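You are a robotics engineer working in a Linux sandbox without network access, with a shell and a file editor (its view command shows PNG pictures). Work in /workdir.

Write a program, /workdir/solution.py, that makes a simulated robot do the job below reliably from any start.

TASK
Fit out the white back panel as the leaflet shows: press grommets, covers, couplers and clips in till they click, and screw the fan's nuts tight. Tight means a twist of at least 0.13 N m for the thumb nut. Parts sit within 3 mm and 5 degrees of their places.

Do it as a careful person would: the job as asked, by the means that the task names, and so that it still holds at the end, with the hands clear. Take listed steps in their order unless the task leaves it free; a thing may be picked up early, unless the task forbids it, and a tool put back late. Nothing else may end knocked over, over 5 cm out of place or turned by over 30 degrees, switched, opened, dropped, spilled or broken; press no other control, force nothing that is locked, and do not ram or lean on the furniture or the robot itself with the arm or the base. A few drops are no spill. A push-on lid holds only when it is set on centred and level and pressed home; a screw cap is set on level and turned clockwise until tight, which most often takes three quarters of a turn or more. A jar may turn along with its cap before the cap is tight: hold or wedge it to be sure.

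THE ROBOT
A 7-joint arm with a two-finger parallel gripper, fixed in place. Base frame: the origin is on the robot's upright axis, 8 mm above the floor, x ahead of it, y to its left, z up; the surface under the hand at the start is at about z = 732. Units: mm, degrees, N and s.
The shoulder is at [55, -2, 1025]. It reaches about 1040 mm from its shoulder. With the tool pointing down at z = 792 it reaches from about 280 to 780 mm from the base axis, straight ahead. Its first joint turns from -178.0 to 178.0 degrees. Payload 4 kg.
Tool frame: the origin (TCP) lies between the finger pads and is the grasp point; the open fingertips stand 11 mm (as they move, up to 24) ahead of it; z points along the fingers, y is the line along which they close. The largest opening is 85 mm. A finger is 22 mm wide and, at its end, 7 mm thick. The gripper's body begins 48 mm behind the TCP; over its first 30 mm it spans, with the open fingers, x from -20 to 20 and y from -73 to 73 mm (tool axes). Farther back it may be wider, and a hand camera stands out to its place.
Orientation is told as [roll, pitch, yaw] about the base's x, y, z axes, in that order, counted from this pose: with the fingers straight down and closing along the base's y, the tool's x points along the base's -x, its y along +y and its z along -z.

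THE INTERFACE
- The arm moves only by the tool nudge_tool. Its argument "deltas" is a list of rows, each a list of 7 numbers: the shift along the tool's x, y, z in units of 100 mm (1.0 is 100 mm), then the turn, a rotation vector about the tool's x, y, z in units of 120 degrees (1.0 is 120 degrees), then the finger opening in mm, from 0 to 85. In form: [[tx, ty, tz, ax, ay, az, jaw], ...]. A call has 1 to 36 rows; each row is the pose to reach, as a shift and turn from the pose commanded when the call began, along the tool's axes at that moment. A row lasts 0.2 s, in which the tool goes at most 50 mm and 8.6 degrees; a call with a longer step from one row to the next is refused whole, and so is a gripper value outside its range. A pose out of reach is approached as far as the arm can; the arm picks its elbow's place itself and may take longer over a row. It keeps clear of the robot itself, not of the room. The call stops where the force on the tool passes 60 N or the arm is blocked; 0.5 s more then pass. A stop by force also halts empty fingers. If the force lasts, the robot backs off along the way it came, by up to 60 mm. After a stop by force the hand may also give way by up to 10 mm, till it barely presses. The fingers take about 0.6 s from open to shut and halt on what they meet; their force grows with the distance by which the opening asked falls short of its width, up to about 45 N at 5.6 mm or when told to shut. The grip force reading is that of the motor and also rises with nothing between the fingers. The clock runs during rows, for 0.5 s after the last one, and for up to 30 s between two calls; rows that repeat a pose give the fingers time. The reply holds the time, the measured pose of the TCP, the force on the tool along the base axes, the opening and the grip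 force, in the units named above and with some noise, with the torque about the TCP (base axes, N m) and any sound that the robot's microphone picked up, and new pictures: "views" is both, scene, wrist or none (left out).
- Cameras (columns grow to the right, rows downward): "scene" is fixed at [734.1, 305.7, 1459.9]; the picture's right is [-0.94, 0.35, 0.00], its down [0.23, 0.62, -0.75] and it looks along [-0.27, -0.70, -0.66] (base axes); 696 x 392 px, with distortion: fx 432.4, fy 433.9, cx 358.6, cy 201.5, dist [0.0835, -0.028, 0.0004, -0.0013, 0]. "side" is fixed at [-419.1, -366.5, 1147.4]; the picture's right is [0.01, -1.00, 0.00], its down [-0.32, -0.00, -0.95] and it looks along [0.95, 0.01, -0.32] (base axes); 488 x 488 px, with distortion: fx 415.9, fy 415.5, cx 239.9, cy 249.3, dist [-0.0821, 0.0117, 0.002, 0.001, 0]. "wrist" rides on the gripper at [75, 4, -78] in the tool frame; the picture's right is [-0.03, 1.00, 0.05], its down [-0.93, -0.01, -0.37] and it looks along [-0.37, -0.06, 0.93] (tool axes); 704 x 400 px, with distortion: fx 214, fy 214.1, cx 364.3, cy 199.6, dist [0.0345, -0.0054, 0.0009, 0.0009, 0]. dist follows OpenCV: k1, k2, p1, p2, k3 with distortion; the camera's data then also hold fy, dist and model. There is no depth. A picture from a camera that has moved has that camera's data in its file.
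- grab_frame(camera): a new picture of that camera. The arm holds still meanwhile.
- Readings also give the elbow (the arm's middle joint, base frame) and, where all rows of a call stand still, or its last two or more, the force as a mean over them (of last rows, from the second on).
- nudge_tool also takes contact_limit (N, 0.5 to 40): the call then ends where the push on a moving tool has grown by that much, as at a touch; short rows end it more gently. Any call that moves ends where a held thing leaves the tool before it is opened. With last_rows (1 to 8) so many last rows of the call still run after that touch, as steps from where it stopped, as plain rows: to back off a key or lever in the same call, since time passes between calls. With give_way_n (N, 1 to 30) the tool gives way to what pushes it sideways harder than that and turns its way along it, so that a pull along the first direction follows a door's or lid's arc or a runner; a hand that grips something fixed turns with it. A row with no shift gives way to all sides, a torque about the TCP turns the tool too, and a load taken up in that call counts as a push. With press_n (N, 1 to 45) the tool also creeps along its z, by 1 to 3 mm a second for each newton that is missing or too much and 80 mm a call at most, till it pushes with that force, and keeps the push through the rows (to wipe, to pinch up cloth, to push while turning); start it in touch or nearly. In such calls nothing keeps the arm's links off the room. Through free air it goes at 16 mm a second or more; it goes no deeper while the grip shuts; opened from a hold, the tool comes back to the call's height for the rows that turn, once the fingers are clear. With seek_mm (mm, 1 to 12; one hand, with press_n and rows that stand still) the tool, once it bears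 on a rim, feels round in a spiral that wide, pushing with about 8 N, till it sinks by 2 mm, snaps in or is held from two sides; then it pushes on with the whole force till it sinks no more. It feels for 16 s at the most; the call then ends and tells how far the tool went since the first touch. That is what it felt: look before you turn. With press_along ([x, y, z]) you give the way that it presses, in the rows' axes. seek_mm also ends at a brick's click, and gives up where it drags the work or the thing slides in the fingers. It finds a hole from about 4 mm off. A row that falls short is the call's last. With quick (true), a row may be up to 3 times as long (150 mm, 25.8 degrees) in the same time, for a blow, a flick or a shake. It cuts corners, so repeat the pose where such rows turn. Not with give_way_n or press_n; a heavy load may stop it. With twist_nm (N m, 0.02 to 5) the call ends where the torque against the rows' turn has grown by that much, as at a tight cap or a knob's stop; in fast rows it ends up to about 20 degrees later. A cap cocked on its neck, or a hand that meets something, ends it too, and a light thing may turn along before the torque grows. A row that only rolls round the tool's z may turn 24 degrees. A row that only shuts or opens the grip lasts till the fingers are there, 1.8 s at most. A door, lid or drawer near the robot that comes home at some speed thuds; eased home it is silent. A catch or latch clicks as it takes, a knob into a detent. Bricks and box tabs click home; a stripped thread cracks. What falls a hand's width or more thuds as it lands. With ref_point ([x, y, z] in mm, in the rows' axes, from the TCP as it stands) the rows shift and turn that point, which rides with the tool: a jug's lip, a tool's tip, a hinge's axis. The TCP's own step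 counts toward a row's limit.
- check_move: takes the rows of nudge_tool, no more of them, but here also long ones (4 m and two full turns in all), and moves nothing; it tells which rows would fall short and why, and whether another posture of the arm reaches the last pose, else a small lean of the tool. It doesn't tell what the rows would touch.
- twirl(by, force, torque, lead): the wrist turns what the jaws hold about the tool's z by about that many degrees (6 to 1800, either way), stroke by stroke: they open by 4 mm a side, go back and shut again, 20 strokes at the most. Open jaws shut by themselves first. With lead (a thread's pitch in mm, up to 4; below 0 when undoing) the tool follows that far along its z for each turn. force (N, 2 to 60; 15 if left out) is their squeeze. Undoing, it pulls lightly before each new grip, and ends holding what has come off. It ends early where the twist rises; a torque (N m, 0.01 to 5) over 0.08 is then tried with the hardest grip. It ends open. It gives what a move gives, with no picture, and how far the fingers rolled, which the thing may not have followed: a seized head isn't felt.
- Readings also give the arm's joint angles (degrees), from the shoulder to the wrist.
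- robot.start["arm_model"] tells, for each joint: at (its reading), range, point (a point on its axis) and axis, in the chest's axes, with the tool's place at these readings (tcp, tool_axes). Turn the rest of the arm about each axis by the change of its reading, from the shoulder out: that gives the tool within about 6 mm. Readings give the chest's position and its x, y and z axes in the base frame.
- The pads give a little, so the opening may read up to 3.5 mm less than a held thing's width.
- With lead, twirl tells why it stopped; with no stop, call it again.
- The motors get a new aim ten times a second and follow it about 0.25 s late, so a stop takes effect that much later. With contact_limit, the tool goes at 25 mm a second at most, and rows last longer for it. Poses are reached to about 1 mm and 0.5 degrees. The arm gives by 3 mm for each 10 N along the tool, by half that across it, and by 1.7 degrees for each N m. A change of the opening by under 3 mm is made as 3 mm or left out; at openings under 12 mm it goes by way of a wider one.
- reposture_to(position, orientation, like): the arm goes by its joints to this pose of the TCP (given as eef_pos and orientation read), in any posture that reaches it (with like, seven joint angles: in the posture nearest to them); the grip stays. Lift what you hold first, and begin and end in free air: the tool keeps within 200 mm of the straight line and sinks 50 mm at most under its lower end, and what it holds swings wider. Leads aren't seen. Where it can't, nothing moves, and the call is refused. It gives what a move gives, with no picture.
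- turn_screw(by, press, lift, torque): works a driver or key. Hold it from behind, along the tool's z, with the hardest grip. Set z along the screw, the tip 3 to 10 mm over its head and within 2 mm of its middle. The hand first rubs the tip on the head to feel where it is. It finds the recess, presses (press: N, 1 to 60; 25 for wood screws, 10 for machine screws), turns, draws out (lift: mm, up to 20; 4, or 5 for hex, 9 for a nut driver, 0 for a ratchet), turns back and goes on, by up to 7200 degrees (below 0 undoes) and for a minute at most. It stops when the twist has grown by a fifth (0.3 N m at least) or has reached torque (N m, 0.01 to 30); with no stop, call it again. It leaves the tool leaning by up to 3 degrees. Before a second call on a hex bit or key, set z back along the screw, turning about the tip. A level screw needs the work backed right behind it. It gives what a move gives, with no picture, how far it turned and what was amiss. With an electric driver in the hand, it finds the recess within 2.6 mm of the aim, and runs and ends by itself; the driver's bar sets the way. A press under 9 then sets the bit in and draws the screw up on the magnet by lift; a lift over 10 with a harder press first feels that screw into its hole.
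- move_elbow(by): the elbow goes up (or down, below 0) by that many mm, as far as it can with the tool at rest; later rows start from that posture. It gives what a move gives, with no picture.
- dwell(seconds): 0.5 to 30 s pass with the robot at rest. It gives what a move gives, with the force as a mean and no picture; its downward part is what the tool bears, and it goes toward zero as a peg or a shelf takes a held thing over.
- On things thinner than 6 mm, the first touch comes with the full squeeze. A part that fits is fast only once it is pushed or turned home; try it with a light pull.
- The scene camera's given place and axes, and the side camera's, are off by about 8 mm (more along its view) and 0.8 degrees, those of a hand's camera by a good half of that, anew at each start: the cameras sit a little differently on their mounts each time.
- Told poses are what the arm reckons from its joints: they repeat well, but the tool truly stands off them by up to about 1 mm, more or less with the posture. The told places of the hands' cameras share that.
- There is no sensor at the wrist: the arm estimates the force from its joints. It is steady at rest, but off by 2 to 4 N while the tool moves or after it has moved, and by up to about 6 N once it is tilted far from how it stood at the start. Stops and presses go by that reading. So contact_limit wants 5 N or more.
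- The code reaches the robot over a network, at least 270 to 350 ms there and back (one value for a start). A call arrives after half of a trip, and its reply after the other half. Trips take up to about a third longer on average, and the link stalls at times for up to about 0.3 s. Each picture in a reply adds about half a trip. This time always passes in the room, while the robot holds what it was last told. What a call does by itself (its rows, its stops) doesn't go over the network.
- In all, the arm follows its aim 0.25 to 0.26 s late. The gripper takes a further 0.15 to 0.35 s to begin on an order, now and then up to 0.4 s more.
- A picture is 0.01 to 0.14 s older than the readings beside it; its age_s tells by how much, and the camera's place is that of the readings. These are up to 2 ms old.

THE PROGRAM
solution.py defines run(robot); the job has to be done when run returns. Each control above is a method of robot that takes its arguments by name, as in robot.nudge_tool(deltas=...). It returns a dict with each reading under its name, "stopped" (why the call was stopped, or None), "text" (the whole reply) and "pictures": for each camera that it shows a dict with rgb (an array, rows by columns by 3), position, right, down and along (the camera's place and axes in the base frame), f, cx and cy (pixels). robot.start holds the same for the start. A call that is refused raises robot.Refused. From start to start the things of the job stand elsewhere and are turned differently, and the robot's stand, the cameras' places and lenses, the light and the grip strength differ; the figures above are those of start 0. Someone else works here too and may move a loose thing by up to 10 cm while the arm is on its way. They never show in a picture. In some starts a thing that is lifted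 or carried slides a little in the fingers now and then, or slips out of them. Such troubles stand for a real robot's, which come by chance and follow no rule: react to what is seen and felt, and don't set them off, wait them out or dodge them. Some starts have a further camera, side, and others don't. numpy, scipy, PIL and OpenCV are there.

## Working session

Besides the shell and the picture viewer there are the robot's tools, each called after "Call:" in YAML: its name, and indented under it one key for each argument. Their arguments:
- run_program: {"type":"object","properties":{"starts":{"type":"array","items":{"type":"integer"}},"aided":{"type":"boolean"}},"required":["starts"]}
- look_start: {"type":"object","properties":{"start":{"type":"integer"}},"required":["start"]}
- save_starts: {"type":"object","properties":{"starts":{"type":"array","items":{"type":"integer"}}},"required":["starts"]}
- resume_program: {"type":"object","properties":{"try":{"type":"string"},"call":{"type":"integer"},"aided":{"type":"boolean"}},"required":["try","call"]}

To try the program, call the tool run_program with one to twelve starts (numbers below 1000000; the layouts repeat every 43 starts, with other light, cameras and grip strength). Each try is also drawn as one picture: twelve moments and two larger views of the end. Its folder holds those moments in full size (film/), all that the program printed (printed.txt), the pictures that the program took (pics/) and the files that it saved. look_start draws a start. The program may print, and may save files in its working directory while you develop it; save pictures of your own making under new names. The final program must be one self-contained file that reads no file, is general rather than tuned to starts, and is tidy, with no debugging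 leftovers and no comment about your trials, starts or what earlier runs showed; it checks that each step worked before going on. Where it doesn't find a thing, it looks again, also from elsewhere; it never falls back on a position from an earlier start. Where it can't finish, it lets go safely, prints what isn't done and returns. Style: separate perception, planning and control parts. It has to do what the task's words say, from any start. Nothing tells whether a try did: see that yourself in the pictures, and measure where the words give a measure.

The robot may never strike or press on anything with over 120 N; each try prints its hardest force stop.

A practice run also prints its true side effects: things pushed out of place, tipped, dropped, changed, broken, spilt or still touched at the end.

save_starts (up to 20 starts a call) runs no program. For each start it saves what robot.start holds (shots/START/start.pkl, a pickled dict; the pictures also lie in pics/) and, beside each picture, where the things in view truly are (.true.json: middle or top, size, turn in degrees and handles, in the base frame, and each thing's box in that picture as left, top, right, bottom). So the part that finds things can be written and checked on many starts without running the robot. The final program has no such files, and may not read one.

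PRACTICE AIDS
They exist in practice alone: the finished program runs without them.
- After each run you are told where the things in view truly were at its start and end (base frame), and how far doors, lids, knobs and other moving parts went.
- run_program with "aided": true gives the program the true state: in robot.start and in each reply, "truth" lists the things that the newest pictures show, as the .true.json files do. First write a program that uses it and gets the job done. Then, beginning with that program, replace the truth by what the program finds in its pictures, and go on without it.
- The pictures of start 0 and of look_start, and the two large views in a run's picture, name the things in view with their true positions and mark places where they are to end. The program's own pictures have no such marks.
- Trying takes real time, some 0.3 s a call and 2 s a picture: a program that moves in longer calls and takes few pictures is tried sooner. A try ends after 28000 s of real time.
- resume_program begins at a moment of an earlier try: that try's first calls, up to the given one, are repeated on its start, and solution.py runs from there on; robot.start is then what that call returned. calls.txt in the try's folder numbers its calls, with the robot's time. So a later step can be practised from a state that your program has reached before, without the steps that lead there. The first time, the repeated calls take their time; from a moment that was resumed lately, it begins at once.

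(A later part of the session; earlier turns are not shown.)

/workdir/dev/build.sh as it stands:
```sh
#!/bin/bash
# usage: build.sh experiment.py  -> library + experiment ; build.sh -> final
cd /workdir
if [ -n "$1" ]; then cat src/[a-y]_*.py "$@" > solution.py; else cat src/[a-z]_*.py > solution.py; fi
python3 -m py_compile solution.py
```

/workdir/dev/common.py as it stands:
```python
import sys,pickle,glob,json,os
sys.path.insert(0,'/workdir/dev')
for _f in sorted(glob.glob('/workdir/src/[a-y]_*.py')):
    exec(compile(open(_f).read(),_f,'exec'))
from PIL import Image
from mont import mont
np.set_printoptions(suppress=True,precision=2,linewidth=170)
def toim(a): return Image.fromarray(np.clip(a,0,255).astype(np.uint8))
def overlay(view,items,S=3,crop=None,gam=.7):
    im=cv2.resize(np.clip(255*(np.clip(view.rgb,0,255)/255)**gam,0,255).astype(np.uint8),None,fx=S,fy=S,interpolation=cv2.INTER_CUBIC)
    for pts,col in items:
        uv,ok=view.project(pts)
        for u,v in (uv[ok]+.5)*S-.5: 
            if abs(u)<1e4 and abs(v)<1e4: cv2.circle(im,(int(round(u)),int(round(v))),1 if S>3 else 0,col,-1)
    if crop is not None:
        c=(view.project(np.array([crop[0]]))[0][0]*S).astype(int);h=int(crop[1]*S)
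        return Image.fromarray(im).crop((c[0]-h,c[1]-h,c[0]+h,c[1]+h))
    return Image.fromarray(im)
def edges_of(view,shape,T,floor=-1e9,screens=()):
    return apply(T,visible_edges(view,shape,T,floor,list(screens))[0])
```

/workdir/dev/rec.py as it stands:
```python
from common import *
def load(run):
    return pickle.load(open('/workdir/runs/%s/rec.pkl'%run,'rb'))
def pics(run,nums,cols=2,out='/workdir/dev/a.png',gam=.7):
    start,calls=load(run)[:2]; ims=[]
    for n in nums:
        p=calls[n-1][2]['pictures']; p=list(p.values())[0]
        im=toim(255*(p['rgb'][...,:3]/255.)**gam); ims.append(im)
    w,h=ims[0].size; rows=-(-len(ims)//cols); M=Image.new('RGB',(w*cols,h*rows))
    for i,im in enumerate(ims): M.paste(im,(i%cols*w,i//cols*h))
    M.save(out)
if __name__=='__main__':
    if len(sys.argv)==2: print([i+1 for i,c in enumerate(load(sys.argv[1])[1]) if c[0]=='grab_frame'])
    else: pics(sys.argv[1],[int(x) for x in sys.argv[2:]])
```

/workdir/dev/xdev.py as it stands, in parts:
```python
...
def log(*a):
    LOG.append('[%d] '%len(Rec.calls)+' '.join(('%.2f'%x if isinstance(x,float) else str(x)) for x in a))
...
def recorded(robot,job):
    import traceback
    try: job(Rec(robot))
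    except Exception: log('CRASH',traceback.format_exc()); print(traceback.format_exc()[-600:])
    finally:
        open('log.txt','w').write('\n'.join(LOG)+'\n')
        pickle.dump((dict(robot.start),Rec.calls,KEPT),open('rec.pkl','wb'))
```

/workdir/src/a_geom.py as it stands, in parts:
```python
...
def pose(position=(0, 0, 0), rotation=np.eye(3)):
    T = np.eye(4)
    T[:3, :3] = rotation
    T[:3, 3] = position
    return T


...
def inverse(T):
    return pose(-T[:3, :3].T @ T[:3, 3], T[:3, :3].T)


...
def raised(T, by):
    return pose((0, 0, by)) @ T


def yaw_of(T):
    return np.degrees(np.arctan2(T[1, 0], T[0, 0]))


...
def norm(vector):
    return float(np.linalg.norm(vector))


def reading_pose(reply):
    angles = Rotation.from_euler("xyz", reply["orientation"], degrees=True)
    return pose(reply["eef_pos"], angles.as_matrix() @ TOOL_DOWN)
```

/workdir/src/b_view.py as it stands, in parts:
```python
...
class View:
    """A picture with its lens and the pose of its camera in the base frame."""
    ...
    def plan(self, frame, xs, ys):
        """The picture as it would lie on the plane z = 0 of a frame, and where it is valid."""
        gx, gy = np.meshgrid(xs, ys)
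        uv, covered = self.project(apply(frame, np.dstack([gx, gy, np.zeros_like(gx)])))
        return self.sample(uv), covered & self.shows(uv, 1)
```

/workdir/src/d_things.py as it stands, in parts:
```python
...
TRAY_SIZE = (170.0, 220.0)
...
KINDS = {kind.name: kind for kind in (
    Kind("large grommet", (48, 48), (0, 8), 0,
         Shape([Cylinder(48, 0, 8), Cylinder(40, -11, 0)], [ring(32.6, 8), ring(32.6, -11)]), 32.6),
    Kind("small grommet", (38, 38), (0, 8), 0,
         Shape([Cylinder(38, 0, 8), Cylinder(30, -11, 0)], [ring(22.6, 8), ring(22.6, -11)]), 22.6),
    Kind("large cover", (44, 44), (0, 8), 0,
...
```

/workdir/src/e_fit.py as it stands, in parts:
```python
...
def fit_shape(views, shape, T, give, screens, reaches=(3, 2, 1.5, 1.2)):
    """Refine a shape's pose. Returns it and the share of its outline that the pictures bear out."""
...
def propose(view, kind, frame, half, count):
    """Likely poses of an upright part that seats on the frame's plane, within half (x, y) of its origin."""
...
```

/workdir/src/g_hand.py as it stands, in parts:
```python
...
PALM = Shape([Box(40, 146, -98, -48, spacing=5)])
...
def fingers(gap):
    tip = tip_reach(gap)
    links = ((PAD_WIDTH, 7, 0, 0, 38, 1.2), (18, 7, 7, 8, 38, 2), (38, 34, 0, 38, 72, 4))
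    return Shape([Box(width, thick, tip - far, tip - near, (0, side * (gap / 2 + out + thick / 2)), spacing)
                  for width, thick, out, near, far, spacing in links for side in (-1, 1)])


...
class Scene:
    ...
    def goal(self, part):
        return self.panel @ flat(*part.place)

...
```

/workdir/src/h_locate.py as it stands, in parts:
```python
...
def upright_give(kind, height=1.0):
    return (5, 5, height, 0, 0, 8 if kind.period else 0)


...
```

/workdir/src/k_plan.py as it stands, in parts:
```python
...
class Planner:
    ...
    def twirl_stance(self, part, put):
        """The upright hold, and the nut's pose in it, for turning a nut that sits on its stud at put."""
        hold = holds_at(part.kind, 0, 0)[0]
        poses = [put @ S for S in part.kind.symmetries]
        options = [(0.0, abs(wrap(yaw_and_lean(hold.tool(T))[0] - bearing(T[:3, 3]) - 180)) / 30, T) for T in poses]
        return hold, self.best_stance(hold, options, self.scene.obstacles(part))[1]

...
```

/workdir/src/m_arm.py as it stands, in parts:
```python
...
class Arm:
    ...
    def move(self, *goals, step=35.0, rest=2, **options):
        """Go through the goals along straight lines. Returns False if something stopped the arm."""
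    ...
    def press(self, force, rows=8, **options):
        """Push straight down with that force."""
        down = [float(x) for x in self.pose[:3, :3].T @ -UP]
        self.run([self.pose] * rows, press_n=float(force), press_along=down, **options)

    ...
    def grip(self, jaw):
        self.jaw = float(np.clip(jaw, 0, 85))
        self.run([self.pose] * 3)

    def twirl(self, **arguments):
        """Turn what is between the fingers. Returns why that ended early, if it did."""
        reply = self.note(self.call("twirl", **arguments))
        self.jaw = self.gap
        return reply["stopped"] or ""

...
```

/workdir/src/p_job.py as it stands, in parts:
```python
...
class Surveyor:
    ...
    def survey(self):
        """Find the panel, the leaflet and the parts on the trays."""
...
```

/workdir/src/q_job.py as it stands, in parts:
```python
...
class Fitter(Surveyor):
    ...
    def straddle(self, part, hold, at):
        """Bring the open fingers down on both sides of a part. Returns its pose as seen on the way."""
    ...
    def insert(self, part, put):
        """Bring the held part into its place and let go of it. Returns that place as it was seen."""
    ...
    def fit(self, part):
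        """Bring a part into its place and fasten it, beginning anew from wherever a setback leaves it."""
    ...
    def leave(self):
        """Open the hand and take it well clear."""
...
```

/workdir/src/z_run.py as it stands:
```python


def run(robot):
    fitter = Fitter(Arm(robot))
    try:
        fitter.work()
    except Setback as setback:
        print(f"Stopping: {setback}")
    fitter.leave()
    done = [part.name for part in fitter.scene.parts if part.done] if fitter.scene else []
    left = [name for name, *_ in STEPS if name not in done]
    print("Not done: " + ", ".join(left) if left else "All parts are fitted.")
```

View /workdir/dev/b.png

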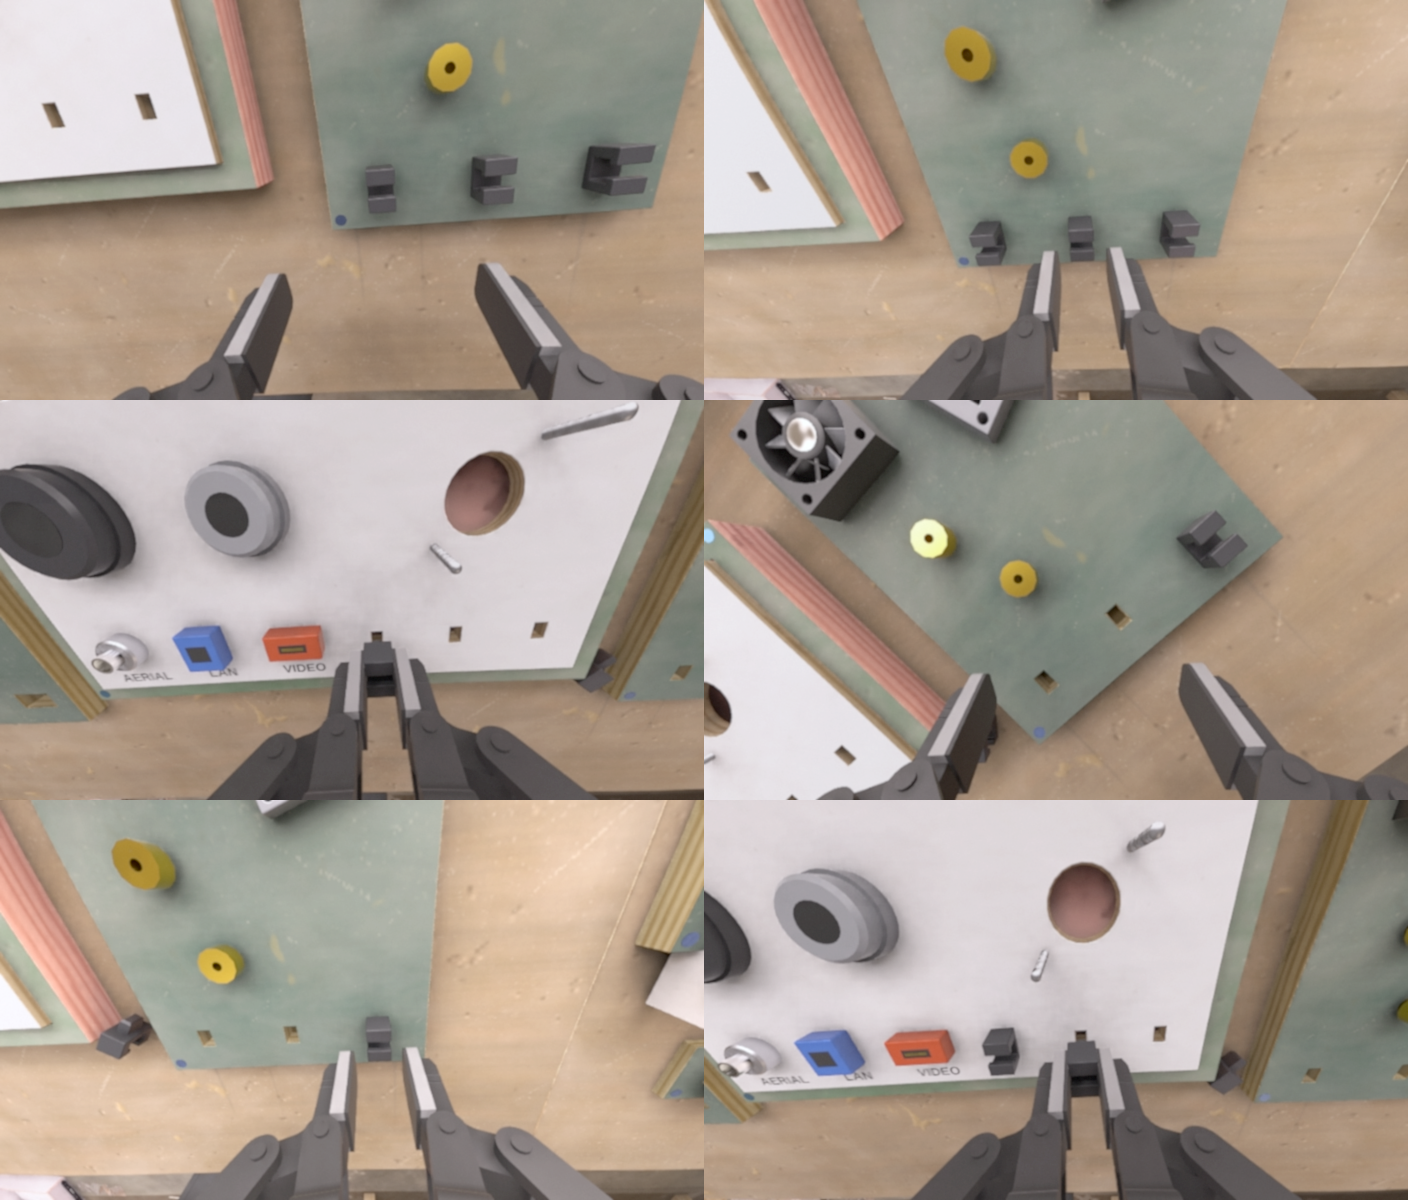

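```bash
cd /workdir && python3 dev/rec.py 011_start6 150 164 168 177 189 196; python3 - <<'EOF'
import sys; sys.path.insert(0,'/workdir/dev')
from rec import *
start,calls,kept=load('011_start6')
P=kept[0]['panel']
for i in range(165,180):
    n,k,r=calls[i]
    if n!='grab_frame':
        T=inverse(P)@reading_pose(r)
        print(i+1,n,len(k.get('deltas',[])),T[:3,3],r['finger_gap'],r['wrist_force'],r['stopped'] and r['stopped'][:60],r.get('heard'),r['joint angles'])
EOF
```

```text
167 nudge_tool 9 [-285.71  -95.09   34.61] 29.6 [-0.8, -1.2, -0.1] None None [-9.8, 44.7, 19.0, 89.6, -17.3, 48.7, -22.1]
169 nudge_tool 5 [-286.22  -94.04   24.61] 29.6 [-1.2, -0.5, 0.4] None None [-10.5, 45.8, 18.4, 89.5, -18.0, 47.9, -21.5]
170 nudge_tool 5 [-285.27  -94.42   26.11] 29.6 [0.0, 0.6, 1.9] None None [-10.6, 45.6, 18.4, 89.7, -17.9, 47.9, -21.4]
171 nudge_tool 5 [-286.02  -95.01   24.51] 29.6 [-0.9, -0.5, 0.0] None None [-10.2, 45.4, 18.5, 90.5, -17.9, 46.6, -21.6]
172 nudge_tool 5 [-285.5   -94.03   25.61] 29.6 [-1.4, -0.8, 0.3] None None [-10.5, 45.5, 18.4, 89.9, -17.9, 47.4, -21.4]
173 nudge_tool 9 [-286.04  -94.87   14.41] 29.6 [-1.5, -1.0, 0.1] None None [-10.6, 46.5, 18.0, 90.3, -18.3, 46.0, -21.2]
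174 nudge_tool 3 [-285.91  -94.48   13.91] 20.8 [-1.9, -0.9, 0.5] None None [-10.6, 46.6, 18.0, 90.3, -18.3, 45.9, -21.2]
175 nudge_tool 5 [-285.8   -94.67   28.51] 20.8 [-0.8, -1.0, -0.2] None None [-10.4, 45.2, 18.4, 89.9, -17.8, 47.7, -21.6]
176 nudge_tool 25 [-65.22 -41.9   45.21] 20.8 [-1.3, 0.4, -0.2] None None [-35.7, 40.1, 17.7, 96.9, -15.5, 45.7, 3.5]
178 nudge_tool 1 [-64.93 -43.28  42.41] 20.8 [-0.4, -0.7, -0.2] None None [-36.3, 40.0, 17.1, 97.7, -15.9, 44.5, 4.6]
179 nudge_tool 5 [-64.54 -43.06  39.11] 20.8 [-1.4, -1.2, -0.3] None None [-36.3, 40.4, 17.1, 97.8, -16.1, 44.2, 4.3]
180 nudge_tool 11 [-64.57 -42.92  27.21] 20.8 [-0.3, -0.7, 0.9] stopped in row 11: the force on the tool changed by as much  None [-35.8, 41.6, 17.2, 98.2, -16.1, 42.5, 3.9]
```

View /workdir/dev/a.png

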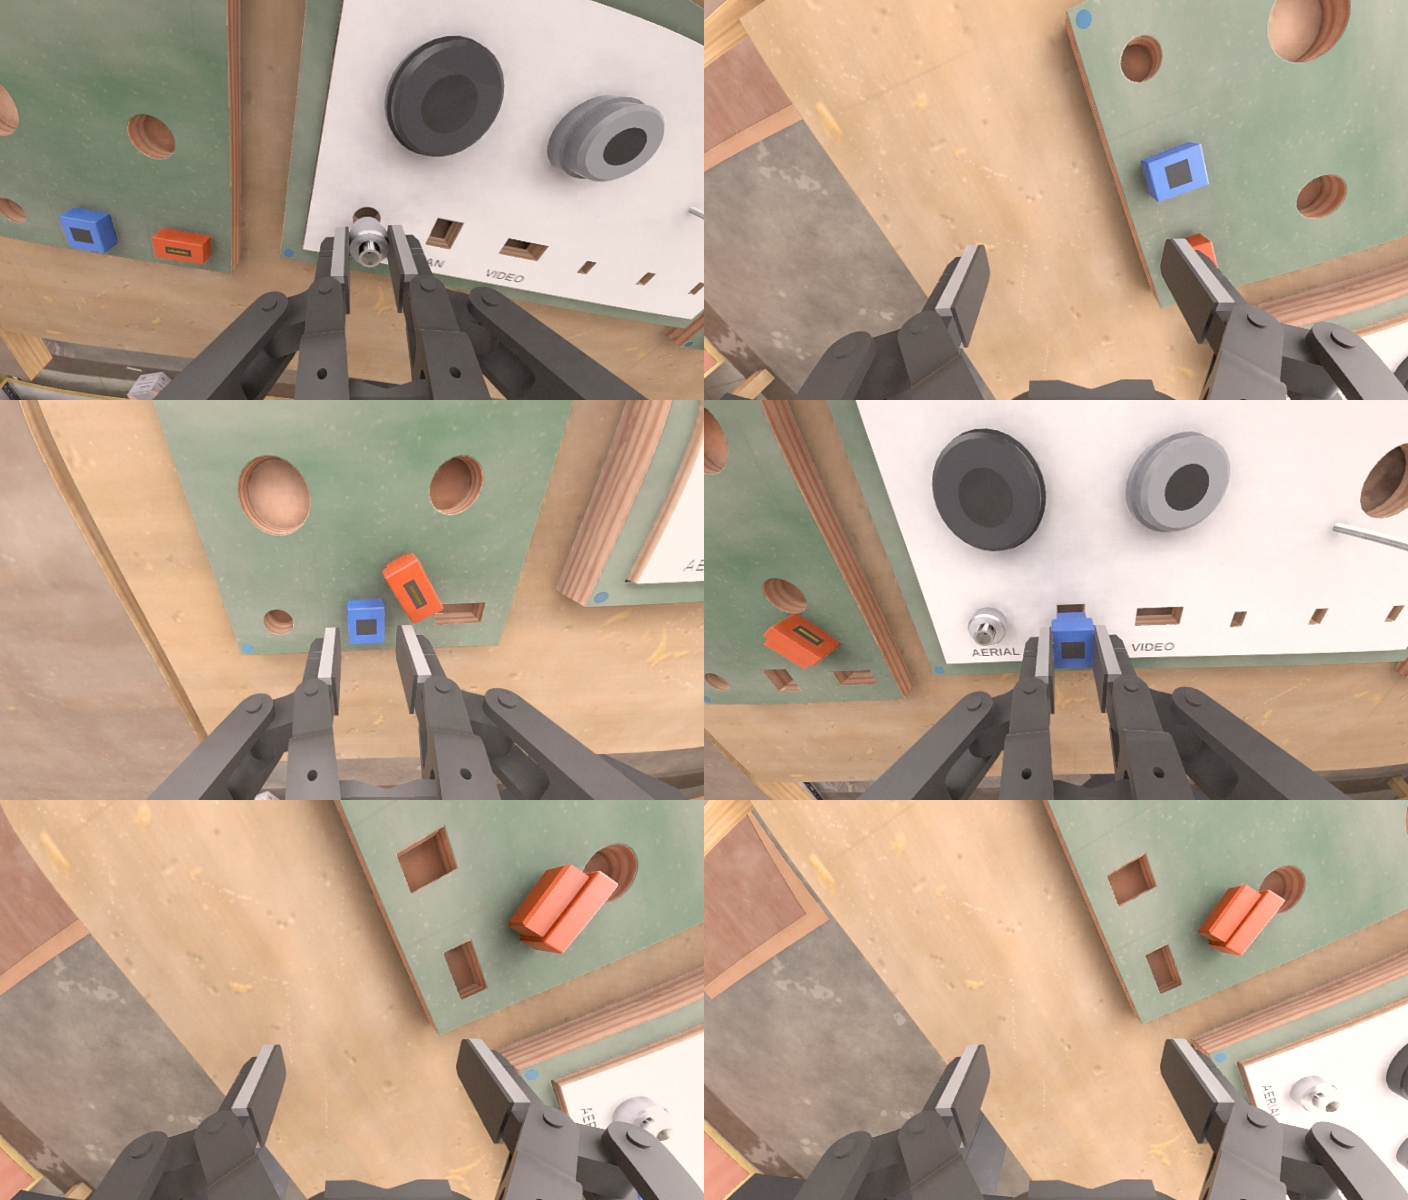

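```bash
cd /workdir
sed -n '1,32p;/confirm fan/,$p' runs/011_start9/log.txt | cut -c1-250; grep -h -E "press 45|seek|eased" runs/011_start*/log.txt | cut -c1-110 | awk '{print $2,$3,$4}' | sort | uniq -c | sort -k2 | awk '{printf "%s ",$0} END {print ""}' | sed 's/  */ /g'
```

```text
[12] calib 5 [0.44 1.12 6.  ] [-0.35  0.07  0.55] [ 382.91 -528.53  758.74] [  -0.04   -0.04 -139.91] 0.05 [178.  177.7]
[21] survey (np.float64(108.0), np.float64(0.0)) []
[25] confirm large grommet [-327.6, 60.5, -11.5, -0.0, 0.0] 0.87
[25] pick large grommet goal  cost 2.3
[27]   straddle [-327.6, 60.5, -11.5, -165.0, 0.0] yaw/lean 145 7 hover 0.89 [-0.02 -0.02 -0.33] [-27.6, 63.9, 8.6, 47.6, -8.2, 61.7, -0.5]
[30]   shut 46.40 48 [ 0.72 -0.2  -0.24] [ 1.08  0.54 -1.22]
[33]   inhand 0.91 [-0.05  0.07  0.37] [-0.05 -0.02 -0.01] [-44.5, 53.0, 10.0, 70.2, -10.2, 50.6, 6.3]
[33]   panel 1.00 [-0.09  0.09 -0.14] [-0.05  0.05  0.01]
[37]   touch h=7.8 [ 0.85 -0.29] [1.7 0.  0.6]
[39]   seek h=1.4 [-0.95 -0.09] [ 0.73 -0.32  0.99]
[43]   rest h=0.9 33.10 lean 0 [-0.21 -0.16] [1.4 0.3 0.8]
[44]   press 20 h=0.7 [ 0.89 -1.36] [-3.2   5.07 17.3 ] 33.60 None None
[45]   press 32 h=-0.1 [ 0.49 -1.66] [-5.84  8.43 30.64] 32.50 snap None
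[46] LEFT stopped in row 4: the held thing left the tool; th
[47]   eased h=-0.2 [0.93 0.73 0.83]
[52] confirm small grommet [-241.9, 60.2, -11.9, -0.0, 0.0] 0.94
[52] pick small grommet goal  cost 1.1
[55]   straddle [-241.9, 60.2, -11.9, -135.0, 0.0] yaw/lean 175 0 hover 0.97 [-0.12 -0.12  0.06] [-39.4, 66.9, -6.2, 40.4, 6.0, 72.5, 30.2]
[58]   shut 36.80 38 [-0.19  0.25  0.08] [1.02 0.17 1.49]
[61]   inhand 0.87 [-0.06  0.38 -0.17] [-0.07 -0.53  0.  ] [-55.8, 58.6, 2.1, 56.5, -2.2, 64.8, 8.2]
[61]   panel 1.00 [-0.72 -0.1   0.19] [-0.05  0.01 -0.07]
[67]   touch h=8.1 [ 0.31 -0.64] [ 0.9 -0.3  0.9]
[69]   seek h=1.2 [0.61 1.06] [1.72 0.16 0.95]
[73]   rest h=0.8 23.50 lean 0 [ 0.25 -0.09] [ 0.9 -1.   1.6]
[74]   press 20 h=0.4 [ 0.15 -1.09] [-2.88  3.73 17.37] 24.10 None None
[75]   press 32 h=-0.5 [-0.05 -0.99] [-6.18  9.73 30.51] 22.30 snap None
[76] LEFT stopped in row 6: the held thing left the tool; th
[77]   eased h=-0.5 [0.67 0.79 0.89]
[82] confirm large cover [-327.9, -24.8, -11.7, -0.0, 0.0] 0.89
[82] pick large cover goal  cost 1.1
[84]   straddle [-327.9, -24.8, -11.7, -165.0, 0.0] yaw/lean 145 0 hover 0.90 [-0.21 -0.16 -0.09] [-26.3, 57.8, 4.5, 60.5, -4.1, 62.0, -4.5]
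[89]   shut 43.50 44 [-0.31  0.13  0.6 ] [0.53 0.21 1.86]
[295] confirm fan [252.4, 63.4, -11.9, -11.9, 0.0] 0.94
[295] pick fan goal  cost 2.8
[297]   straddle [252.4, 63.4, -11.9, 168.1, 0.0] yaw/lean 118 13 hover 0.94 [-0.02  0.02 -0.2 ] [-79.4, 67.0, -2.6, 40.3, -1.3, 60.3, 17.2]
[302]   shut 49.90 50 [-0.21  0.59  0.81] [ 1.16 -0.28  0.26]
[305]   inhand 0.89 [ 0.03  0.21 -0.07] [-0.38  0.25 -0.22] [-71.0, 50.3, -6.5, 71.9, 1.6, 45.2, 16.3]
[305]   panel 1.00 [ 0.05 -0.41  0.06] [ 0.02  0.01 -0.01]
[308]   touch h=-0.1 [-0.2  -0.03] [1.1 1.3 2.9]
[312]   rest h=-0.6 13.60 lean 0 [ 0.51 -0.32] [0.  2.7 4.1]
[317] confirm guard [341.5, 68.1, -11.9, -1.9, 0.0] 0.94
[317] pick guard stage tilt 0 rough cost 15.0
[319]   straddle [341.5, 68.1, -11.9, -1.9, 0.0] yaw/lean 110 18 hover 0.88 [ 0.05 -0.18 -0.2 ] [-85.0, 73.2, -3.4, 29.1, -1.3, 60.4, 15.2]
[322]   shut 49.90 63.09 [-1.01  0.26  1.73] [0.59 0.04 2.84]
[326]   set down [0.6, -159.5, -27.9, 71.7, 0.2] 49.90 [ 0.5  0.6 -0.4]
[336]   hunt guard [0.6, -159.5, -20.0] 3 0.97 [4.9, -162.2, -28.0, 53.1, 0.0]
[336] pick guard goal  cost 2.7
[339]   straddle [4.9, -162.2, -28.0, 143.1, 0.0] yaw/lean 93 0 hover 0.97 [-0.22  0.49 -0.13] [-56.8, 42.0, 8.2, 103.2, -9.1, 35.7, -16.6]
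[342]   shut 49.90 50 [ 0.23 -0.3   0.51] [-1.    0.45  1.21]
[345]   inhand 0.97 [-0.05  0.15 -0.3 ] [ 0.14 -0.43 -0.02] [-65.7, 59.6, -0.4, 49.4, 0.6, 70.9, 15.4]
[345]   panel 1.00 [-0.13 -0.29  0.01] [-0.01 -0.02  0.01]
[349]   touch h=0.2 [-0.26 -0.23] [0.9 0.  2.8]
[353]   rest h=-0.7 14.50 lean 0 [-0.17  0.31] [1.2 0.6 3. ]
[358] confirm nut 1 [301.5, -37.9, -11.8, -0.0, 0.0] 0.95
[358] pick nut 1 goal  cost 0.8
[360]   straddle [301.5, -37.9, -11.8, 150.0, 0.0] yaw/lean 100 0 hover 0.95 [-0.14 -0.31 -0.06] [-83.1, 68.1, 5.2, 35.8, -4.9, 76.1, 6.2]
[363]   shut 17.70 18 [ 0.38 -0.7   0.12] [0.39 0.37 1.58]
[366]   inhand 0.99 [-0.02  0.03 -0.06] [ 0.95 -0.08 -0.  ] [-63.2, 55.7, 3.1, 57.0, -2.9, 67.5, 1.1]
[366]   panel 1.00 [-0.04 -0.48  0.14] [ 0.   -0.   -0.02]
[372]   touch h=4.5 [ 0.56 -0.47] [0.5 0.7 0.6]
[376]   straddle [65.2, 5.5, 28.1, 165.0, 0.0] yaw/lean 115 0 hover 0.94 [-0.01  0.6  -0.05] [-63.1, 55.2, 3.3, 57.0, -3.0, 67.6, 1.2]
[381]   twirl h=2.4 [-0.36  0.07] {'stopped': None, 'fingers rolled': 900.0, 'heard': None, 'torque': [-0.18, 0.11, 0.01], 'joint angles': [-46.5, 61.4, 44.9, 60.2, -40.9, 72.1, -158.9]}
[382]   twirl h=0.3 [0.24 0.37] {'stopped': None, 'fingers rolled': 900.0, 'heard': None, 'torque': [0.22, 0.1, -0.02], 'joint angles': [-45.9, 61.9, 46.2, 60.2, -42.0, 72.4, -159.0]}
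[383]   twirl h=0.8 [-0.26  0.27] {'stopped': 'the twist at the wrist rose to the torque asked for', 'fingers rolled': 361.0, 'heard': None, 'torque': [-0.22, 0.01, 0.07], 'joint angles': [-60.0, 56.4, 10.8, 59.5, -10.6, 64.5, -5.9]}
[386]   rest h=-0.8 0.00 lean 0 [ 0.03 -0.13] [0.5 0.3 2.1]
[391] confirm nut 2 [280.6, 2.3, -11.8, -0.0, 0.0] 0.91
[391] pick nut 2 goal  cost 0.8
[393]   straddle [280.6, 2.3, -11.8, 150.0, 0.0] yaw/lean 100 7 hover 0.97 [ 0.01 -0.17 -0.06] [-77.7, 64.9, 11.6, 43.8, -12.0, 65.2, 6.3]
[396]   shut 18.00 18 [ 0.04 -0.5   0.44] [1.45 0.23 1.45]
[399]   inhand 0.99 [ 0.05  0.28 -0.71] [ 0.26 -0.01  0.03] [-63.3, 57.1, 9.2, 54.8, -9.2, 61.6, 7.0]
[399]   panel 1.00 [ 0.09  0.4  -0.13] [ 0.   -0.01 -0.12]
[402]   touch h=4.9 [-0.24  0.01] [0.4 0.  0.8]
[404]   seek h=4.0 [0.06 0.61] [-3.55  0.17  1.98]
[408]   straddle [104.8, 44.6, 27.9, 164.9, 0.0] yaw/lean 115 0 hover 0.94 [ 0.32  0.43 -0.01] [-63.9, 64.4, 10.0, 37.0, -9.0, 79.3, 4.8]
[414]   twirl h=3.3 [-0.99 -0.55] {'stopped': None, 'fingers rolled': 890.0, 'heard': None, 'torque': [-0.05, 0.28, -0.01], 'joint angles': [-57.3, 67.2, 35.0, 39.4, -32.9, 80.1, -155.7]}
[415]   twirl h=1.6 [-0.59 -1.35] {'stopped': None, 'fingers rolled': 900.0, 'heard': None, 'torque': [-0.04, 0.23, 0.02], 'joint angles': [-57.1, 66.8, 34.7, 40.7, -32.8, 78.7, -156.0]}
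[416]   twirl h=1.2 [-0.09 -1.15] {'stopped': 'the twist at the wrist rose to the torque asked for', 'fingers rolled': 335.0, 'heard': None, 'torque': [-0.2, 0.19, -0.01], 'joint angles': [-58.9, 65.9, 27.7, 40.7, -26.3, 77.2, -112.4]}
[420]   rest h=-0.5 0.00 lean 0 [ 0.03 -0.53] [0.3 1.3 3.6]
 1 eased h=-0.1 [-0.25 1 eased h=-0.1 [-0.77 1 eased h=-0.1 [-0.85 1 eased h=-0.2 [-0.92 1 eased h=-0.2 [0.09 1 eased h=-0.2 [0.68 1 eased h=-0.2 [0.93 4 eased h=-0.3 [ 1 eased h=-0.3 [-0.54 1 eased h=-0.3 [-0.73 1 eased h=-0.3 [-1.84 1 eased h=-0.3 [0.09 1 eased h=-0.3 [0.49 3 eased h=-0.4 [ 1 eased h=-0.4 [0.19 1 eased h=-0.5 [-0.25 1 eased h=-0.5 [0.67 1 eased h=-0.6 [-0.17 1 eased h=-0.6 [-1.02 1 eased h=-0.6 [-1.11 1 eased h=-0.6 [0.3 1 eased h=-0.7 [-0.28 1 eased h=-0.7 [-0.54 1 eased h=-0.7 [-1.14 1 eased h=0.0 [ 1 eased h=0.1 [ 1 eased h=0.1 [1.17 1 eased h=0.1 [1.56 1 eased h=0.2 [-0.41 1 eased h=0.2 [0.9 1 eased h=0.3 [0.27 1 eased h=0.5 [0.77 1 eased h=1.0 [ 1 eased h=1.5 [0.12 1 eased h=2.3 [ 1 press 45 h=-0.8 1 seek h=-0.8 [0.24 1 seek h=0.2 [-1.09 1 seek h=0.9 [-0.98 1 seek h=1.2 [0.61 1 seek h=1.3 [-1.23 1 seek h=1.4 [-0.95 1 seek h=1.6 [-0.63 1 seek h=2.5 [-1.46 1 seek h=3.9 [-1.03 1 seek h=4.0 [-0.63 1 seek h=4.0 [0.06 
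```

```bash
cd /workdir && cat dev/drops.py dev/t20.py && cat > dev/t24.py <<'EOF'
from rec import *
def mk(item):
    src,T,tool,gap=item; v=View(src); v.pose=T; v.screens=[(fingers(round(gap)),tool),(PALM,tool)]; return v
if __name__=='__main__':
    start,calls,kept=load('011_start18'); K=kept[0]
    sc=Scene(K['panel']); refs=[mk(r) for r in K['refs']]
    views=refs[6:8]; tray=sc.trays[1]; kind=KINDS['clip']
    for v in views:
        for g in propose(v,kind,tray,np.array(TRAY_SIZE)/2,14):
            T,share=fit_shape(views,kind.shape,g,upright_give(kind),sc.boards)
            D=inverse(sc.panel)@T; G=inverse(sc.panel)@g
            print(G[:2,3],round(yaw_of(G)),D[:3,3],round(yaw_of(D)),round(share,2))
        print()
EOF
python3 dev/t24.py; python3 - <<'EOF'
import json,glob,numpy as np
out={}
for s in range(43):
    th={}
    for f in glob.glob(f'/workdir/shots/{s}/pics/*.true.json'):
        d=json.load(open(f)); d=d if isinstance(d,list) else d.get('things',d)
        for t in d: th.setdefault(t['name'],t)
    if s==0: print(th['fan guard'])
    key=[k for k in th['fan guard'] if 'turn' in k][0] if 'fan guard' in th else None
    ref=[th[n] for n in ('back panel','network coupler','cable clip') if n in th]
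    if key and ref:
        for n in ('fan guard','cooling fan','network coupler','video coupler','cable clip'):
            if n in th: out.setdefault(n,[]).append(round((th[n][key]-ref[0][key]+180)%360-180))
for n in out: print(n,sorted(out[n]))
EOF
```

```text
from rec import *
def prep():
    for s in (3,5,6,7,8,11,12,13):
        start,calls,K=load('010_start%d'%s); out=[]; refs=[]
        seat=K[0]['seat']; r=start
        for c in calls[:23]:
            if c[0]=='grab_frame':
                v=View(c[2]['pictures']['wrist']); refs.append((c[2]['pictures']['wrist'],v.told@seat,reading_pose(r),r['finger_gap']))
            else: r=c[2]
        home=[k for k in K if k['tag']=='home'][0]['parts']
        for k in K:
            if k['tag']=='drop':
                k['start']=s; k['all']=sum([t or [] for t in k.pop('truth')][:1],[]); out.append(k)
        pickle.dump((refs,home,out),open('/workdir/dev/drops%d.pkl'%s,'wb'))
def views_of(items):
    vs=[]
    for src,P,tool,gap in items:
        v=View(src); v.pose=P; v.screens=[(fingers(round(gap)),tool),(PALM,tool)]
        if all(norm(v.eye-o.eye)>3 for o in vs): vs.append(v)
    return vs
def cases(starts=(3,6,7,8,11,12,13)):
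    for s in starts:
        refs,home,ks=pickle.load(open('/workdir/dev/drops%d.pkl'%s,'rb'))
        refs=views_of(refs); del refs[6]
        S=Scene(ks[0]['panel'])
        for v in refs: v.screens+=[(p.kind.shape,h[1]) for p,h in zip(S.parts,home) if h[1] is not None]+[(STUDS,S.panel)]
        for k in ks:
            S=Scene(k['panel'])
            for p,(n,T,slot,lead,done) in zip(S.parts,k['parts']): p.pose,p.slot,p.lead,p.done=T,slot,lead,done
            yield k,S,views_of(k['views']),[p for p in S.parts if p.name==k['name']][0],refs
if __name__=='__main__': prep()
from drops import *
import time
known={}
for k,S,vs,part,refs in cases([int(a) for a in sys.argv[1:]]):
    if 'true' not in k or k['true']['centre'][2]<600 or len(vs)<2: continue
    for p in S.parts:
        if (k['start'],p.name) in known: p.pose=known[k['start'],p.name]
    t=time.time(); kind=part.kind; c=np.array(k['true']['centre'])
    merit,share,T=search(vs,refs,S,part)
    e=apply(T,kind.shape.middle)-c
    ok=norm(e)<3 and abs(tilt_of(T)-k['true']['tilt'])<7
    if ok: known[k['start'],part.name]=T
    print(k['start'],part.name,'merit %.2f share %.2f imp %.1f'%(merit,share,implausible(S,part,T)),'err %.1f'%norm(e),'tilt %.0f/%d'%(tilt_of(T),k['true']['tilt']),'OK' if ok else 'BAD','%.0fs'%(time.time()-t),flush=True)
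pickle.dump(known,open('found%s.pkl'%sys.argv[1],'wb'))
[285.   -94.75] 0 [284.93 -95.7  -12.79] -1 0.74
[305.25  45.5 ] 15 [305.52  45.58 -12.43] 17 0.63
[307.5  38. ] 20 [307.93  37.9  -12.9 ] 17 0.51
[321.    50.75] 20 [321.46  50.57 -12.76] 18 0.64
[315.75  40.25] 20 [315.84  40.21 -13.37] 18 0.69
[323.25  42.5 ] 15 [323.55  42.85 -12.32] 18 0.58
[339.75 -94.  ] 0 [340.02 -95.62 -12.64] 1 0.71
[313.5   47.75] 20 [313.39  48.08 -13.08] 17 0.74
[308.25  50.75] 110 [308.16  50.58 -11.93] 107 0.57
[315.75  53.  ] 110 [316.01  53.17 -12.67] 107 0.77
[318.75  45.5 ] 110 [318.43  45.34 -12.67] 108 0.71
[310.5   43.25] 110 [310.55  43.2  -10.36] 107 0.62
[303.    53.75] 15 [303.39  53.54 -11.96] 14 0.57
[326.25  35.  ] 20 [326.29  35.14 -11.53] 16 0.42

[285.75 -95.5 ] 175 [284.93 -95.68 -12.76] 179 0.74
[285.75 -88.  ] 5 [285.37 -88.68 -11.93] -1 0.5
[ 285.75 -102.25] 175 [ 284.91 -100.82  -10.41] 176 0.5
[306.    9.5] 10 [306.44  10.25 -11.76] 16 0.23
[340.5 -95.5] 5 [340.1  -95.89 -12.85] 1 0.69
[315.    11.75] 20 [313.88  12.56 -11.81] 18 0.26
[305.25  29.  ] 110 [305.38  30.12 -12.88] 106 0.37
[321.75  14.  ] 15 [322.32  15.2  -11.78] 17 0.17
[312.75  19.25] 20 [313.02  20.51 -14.79] 17 0.32
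[230.25 -94.75] 0 [229.65 -95.74 -12.92] -1 0.67
[310.5   26.75] 20 [311.01  27.3  -13.63] 17 0.36
[327.75  15.5 ] 15 [327.44  16.61 -11.18] 18 0.2
[310.5   10.25] 20 [310.54  11.   -11.81] 24 0.22
[305.25  17.  ] 15 [304.16  18.28 -13.11] 14 0.37

{'name': 'fan guard', 'centre': [295.0, -684.0, 752.0], 'size': [50.0, 50.0, 9.0], 'yaw': -130.0, 'tilt': 0, 'foot_top_z': [748.0, 757.0], 'box': [203, 180, 241, 216]}Traceback (most recent call last):
  File "<stdin>", line 9, in <module>
IndexError: list index out of range
```

```bash
cd /workdir && python3 - <<'EOF'
import json,glob,numpy as np
out={}
for s in range(43):
    th={}
    for f in glob.glob(f'/workdir/shots/{s}/pics/*.true.json'):
        d=json.load(open(f)); d=d if isinstance(d,list) else d.get('things',d)
        for t in d: th.setdefault(t['name'],t)
    ref=[th[n] for n in ('back panel','network coupler','cable clip') if n in th]
    if ref:
        for n in ('fan guard','cooling fan','network coupler','video coupler','cable clip'):
            if n in th: out.setdefault(n,[]).append(round((th[n]['yaw']-ref[0]['yaw']+180)%360-180))
for n in out: print(n,sorted(out[n]))
EOF
python3 - <<'EOF'
import sys; sys.path.insert(0,'/workdir/dev')
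from rec import *
for run in ('009_start9','009_start18'):
    try: d=load(run)
    except Exception as e: print(e); continue
    seen=set()
    for c in d[1]:
        if isinstance(c[2],dict):
            for t in c[2].get('truth') or []:
                if t['name'] in('back panel','leaflet'): seen.add((t['name'],tuple(t['centre']),t['yaw']))
    print(run,seen)
EOF
```

```text
fan guard [-180, -174, -173, -163, -121, -112, -95, -17, -14, -12, -8, -7, -5, -4, -4, -4, -3, -2, -1, -1, 0, 3, 4, 5, 5, 7, 8, 8, 13, 13, 14, 17, 18, 38, 64, 85, 86, 92, 93, 101, 138, 149, 173]
cooling fan [-18, -16, -15, -12, -10, -9, -8, -7, -6, -6, -4, -4, -3, -3, -1, -1, -1, 0, 0, 0, 0, 0, 1, 2, 2, 2, 2, 3, 4, 5, 5, 5, 7, 7, 8, 8, 9, 9, 9, 10, 11, 14, 19]
network coupler [-4, 0, 0, 0, 0, 0, 0, 0, 0, 0, 0, 0, 0, 0, 0, 0, 0, 0, 0, 0, 0, 0, 0, 0, 0, 0, 0, 0, 0, 0, 0, 0, 0, 0, 0, 0, 0, 0, 0, 0, 0, 0, 0]
video coupler [-1, 0, 0, 0, 0, 0, 0, 0, 0, 0, 0, 0, 0, 0, 0, 0, 0, 0, 0, 0, 0, 0, 0, 0, 0, 0, 0, 0, 0, 0, 0, 0, 0, 0, 0, 0, 0, 0, 0, 0, 0, 0, 0]
cable clip [0, 0, 0, 0, 0, 0, 0, 0, 0, 0, 0, 0, 0, 0, 0, 0, 0, 0, 0, 0, 0, 0, 0, 0, 0, 0, 0, 0, 0, 0, 0, 0, 0, 0, 0, 0, 0, 0, 0, 0, 0, 0, 0]
009_start9 {('back panel', (382.0, -528.0, 770.0), -140.0), ('back panel', (383.0, -528.0, 770.0), -140.0), ('back panel', (384.0, -528.0, 770.0), -140.0), ('back panel', (383.0, -529.0, 770.0), -140.0), ('leaflet', (467.0, -724.0, 863.0), -140.0), ('back panel', (382.0, -529.0, 770.0), -140.0), ('back panel', (384.0, -529.0, 770.0), -140.0)}
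009_start18 {('back panel', (487.0, -463.0, 782.0), -129.0), ('back panel', (487.0, -462.0, 782.0), -129.0), ('leaflet', (674.0, -678.0, 876.0), -136.0), ('back panel', (486.0, -462.0, 782.0), -129.0), ('back panel', (486.0, -463.0, 782.0), -129.0)}
```

```bash
cd /workdir
cat > dev/x7.py <<'EOF'

def nut_test(robot):
    F=Fitter(Arm(robot)); arm=F.arm
    F.survey()
    for p in F.scene.parts:
        if p.pose is None: p.missed=True
    P={p.name:p for p in F.scene.parts}
    def state(tag,part):
        arm.grip(40)
        r=robot.grab_frame(camera='wrist')
        ts=[t for t in r.get('truth') or [] if t['name']=='thumb nut']
        t=min(ts,key=lambda t:norm(np.array(t['centre'])-F.scene.goal(part)[:3,3])) if ts else None
        log('NUT',tag,t and (t['centre'],t['yaw'],t['foot_top_z']),{k:last.get(k) for k in('stopped','fingers rolled','heard')})
        arm.grip(27)
    def tighten(part,put):
        nonlocal last
        hold,at=F.plan.twirl_stance(part,raised(put,4))
        at=F.straddle(part,hold,at); arm.grip(0); arm.press(5,rows=5)
        first=0.05 if part.name=='nut 1' else 0.2
        for _ in range(5):
            e=arm.twirl(by=1800,force=15,torque=first,lead=.7); last=arm.reply
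            log('tw',e,arm.reply.get('fingers rolled'),arm.pose[2,3]-hold.tool(put)[2,3])
            if e: break
        state('first %.2f'%first,part)
        seq=[(90,t) for t in (.1,.13,.16,.2,.25,.3,.4,.5,.7,1.0)] if part.name=='nut 1' else [(90,.13),(90,.2),(-30,.08),(-30,.11),(-30,.13),(-30,.16),(-30,.2),(-30,.25)]
        for by,t in seq:
            arm.twirl(by=by,force=15,torque=t,lead=.7 if by>0 else -.7); last=arm.reply
            if t==seq[0][1]: log(arm.reply['text'][:600])
            state('%d %.2f'%(by,t),part)
        arm.move(raised(arm.pose,25),step=5)
    last={}
    F.tighten=tighten
    for n in('fan','guard','nut 1','nut 2'): F.fit(P[n])
    F.leave()
def run(robot): recorded(robot,nut_test)
EOF
dev/build.sh src/z_run.py dev/xdev.py dev/x7.py
```

```text
(no output)
```

Call:
run_program:
  starts: [3,12]
  aided: true

```text
start 3: the program ran to its end; ended at 972 s after 213 calls; force stops 0; side effects: none; picture: runs/012_start3/film.png
truly, at the start (base frame, mm): cooling fan middle [490.0, -563.0, 759.0], turned -122.0 degrees; fan guard middle [436.0, -622.0, 756.0], turned -138.0 degrees; large grommet middle [790.0, -77.0, 750.0], turned -121.0 degrees; small grommet middle [746.0, -151.0, 750.0], turned -121.0 degrees; large grommet cover middle [716.0, -34.0, 753.0], turned -118.0 degrees; small grommet cover middle [673.0, -107.0, 753.0], turned -121.0 degrees; aerial coupler middle [663.0, 13.0, 754.0], turned -121.0 degrees; network coupler middle [635.0, -35.0, 752.0], turned -121.0 degrees; video coupler middle [606.0, -83.0, 752.0], turned -121.0 degrees; cable clip middle [372.0, -478.0, 755.0], turned -121.0 degrees; cable clip middle [344.0, -525.0, 755.0], turned -121.0 degrees; cable clip middle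 [316.0, -573.0, 755.0], turned -121.0 degrees; thumb nut middle [431.0, -539.0, 758.0], turned -26.0 degrees; thumb nut middle [369.0, -583.0, 758.0], turned 7.0 degrees; back panel middle [571.0, -328.0, 775.0], turned -121.0 degrees
truly, at the end (base frame, mm): cooling fan middle [549.0, -414.0, 771.0], turned -121.0 degrees; fan guard middle [550.0, -414.0, 783.0], turned -121.0 degrees; large grommet middle [790.0, -77.0, 750.0], turned -121.0 degrees; small grommet middle [746.0, -151.0, 750.0], turned -121.0 degrees; large grommet cover middle [716.0, -34.0, 753.0], turned -118.0 degrees; small grommet cover middle [673.0, -107.0, 753.0], turned -121.0 degrees; aerial coupler middle [663.0, 13.0, 754.0], turned -121.0 degrees; network coupler middle [635.0, -35.0, 752.0], turned -121.0 degrees; video coupler middle [606.0, -83.0, 752.0], turned -121.0 degrees; cable clip middle [372.0, -478.0, 755.0], turned -121.0 degrees; cable clip middle [344.0, -525.0, 755.0], turned -121.0 degrees; cable clip middle [316.0, -573.0, 755.0], turned -121.0 degrees; thumb nut middle [542.0, -387.0, 794.0], turned -82.0 degrees; thumb nut middle [556.0, -442.0, 794.0], turned 64.0 degrees; leaflet middle [713.0, -520.0, 868.0], turned -120.0 degrees; back panel middle [571.0, -329.0, 775.0], turned -121.0 degrees

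start 12: the program ran to its end; ended at 972 s after 217 calls; force stops 0; side effects: none; picture: runs/012_start12/film.png
truly, at the start (base frame, mm): cooling fan middle [253.0, -618.0, 754.0], turned -137.0 degrees; fan guard middle [172.0, -674.0, 751.0], turned 49.0 degrees; large grommet middle [673.0, -233.0, 745.0], turned -137.0 degrees; small grommet middle [610.0, -291.0, 745.0], turned -137.0 degrees; large grommet cover middle [616.0, -170.0, 748.0], turned -137.0 degrees; small grommet cover middle [552.0, -228.0, 748.0], turned -137.0 degrees; aerial coupler middle [577.0, -110.0, 749.0], turned -137.0 degrees; network coupler middle [536.0, -148.0, 747.0], turned -137.0 degrees; video coupler middle [495.0, -186.0, 747.0], turned -137.0 degrees; cable clip middle [157.0, -496.0, 750.0], turned -137.0 degrees; cable clip middle [117.0, -533.0, 750.0], turned -137.0 degrees; cable clip middle [76.0, -571.0, 750.0], turned -137.0 degrees; thumb nut middle [178.0, -581.0, 753.0], turned 10.0 degrees; thumb nut middle [120.0, -601.0, 753.0], turned 23.0 degrees; back panel middle [391.0, -410.0, 770.0], turned -137.0 degrees; leaflet middle [635.0, -520.0, 863.0], turned -137.0 degrees
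truly, at the end (base frame, mm): cooling fan middle [345.0, -486.0, 766.0], turned -137.0 degrees; fan guard middle [346.0, -486.0, 778.0], turned 42.0 degrees; large grommet middle [673.0, -233.0, 745.0], turned -137.0 degrees; small grommet middle [610.0, -291.0, 745.0], turned -137.0 degrees; large grommet cover middle [616.0, -170.0, 748.0], turned -137.0 degrees; small grommet cover middle [552.0, -228.0, 748.0], turned -137.0 degrees; aerial coupler middle [577.0, -110.0, 749.0], turned -137.0 degrees; network coupler middle [536.0, -148.0, 747.0], turned -137.0 degrees; video coupler middle [495.0, -186.0, 747.0], turned -137.0 degrees; cable clip middle [157.0, -496.0, 750.0], turned -137.0 degrees; cable clip middle [53.0, -526.0, 742.0], turned -56.0 degrees; cable clip middle [76.0, -571.0, 750.0], turned -137.0 degrees; thumb nut middle [344.0, -514.0, 789.0], turned 72.0 degrees; thumb nut middle [346.0, -458.0, 789.0], turned -27.0 degrees; back panel middle [391.0, -410.0, 770.0], turned -138.0 degrees; leaflet middle [635.0, -520.0, 863.0], turned -137.0 degrees
```

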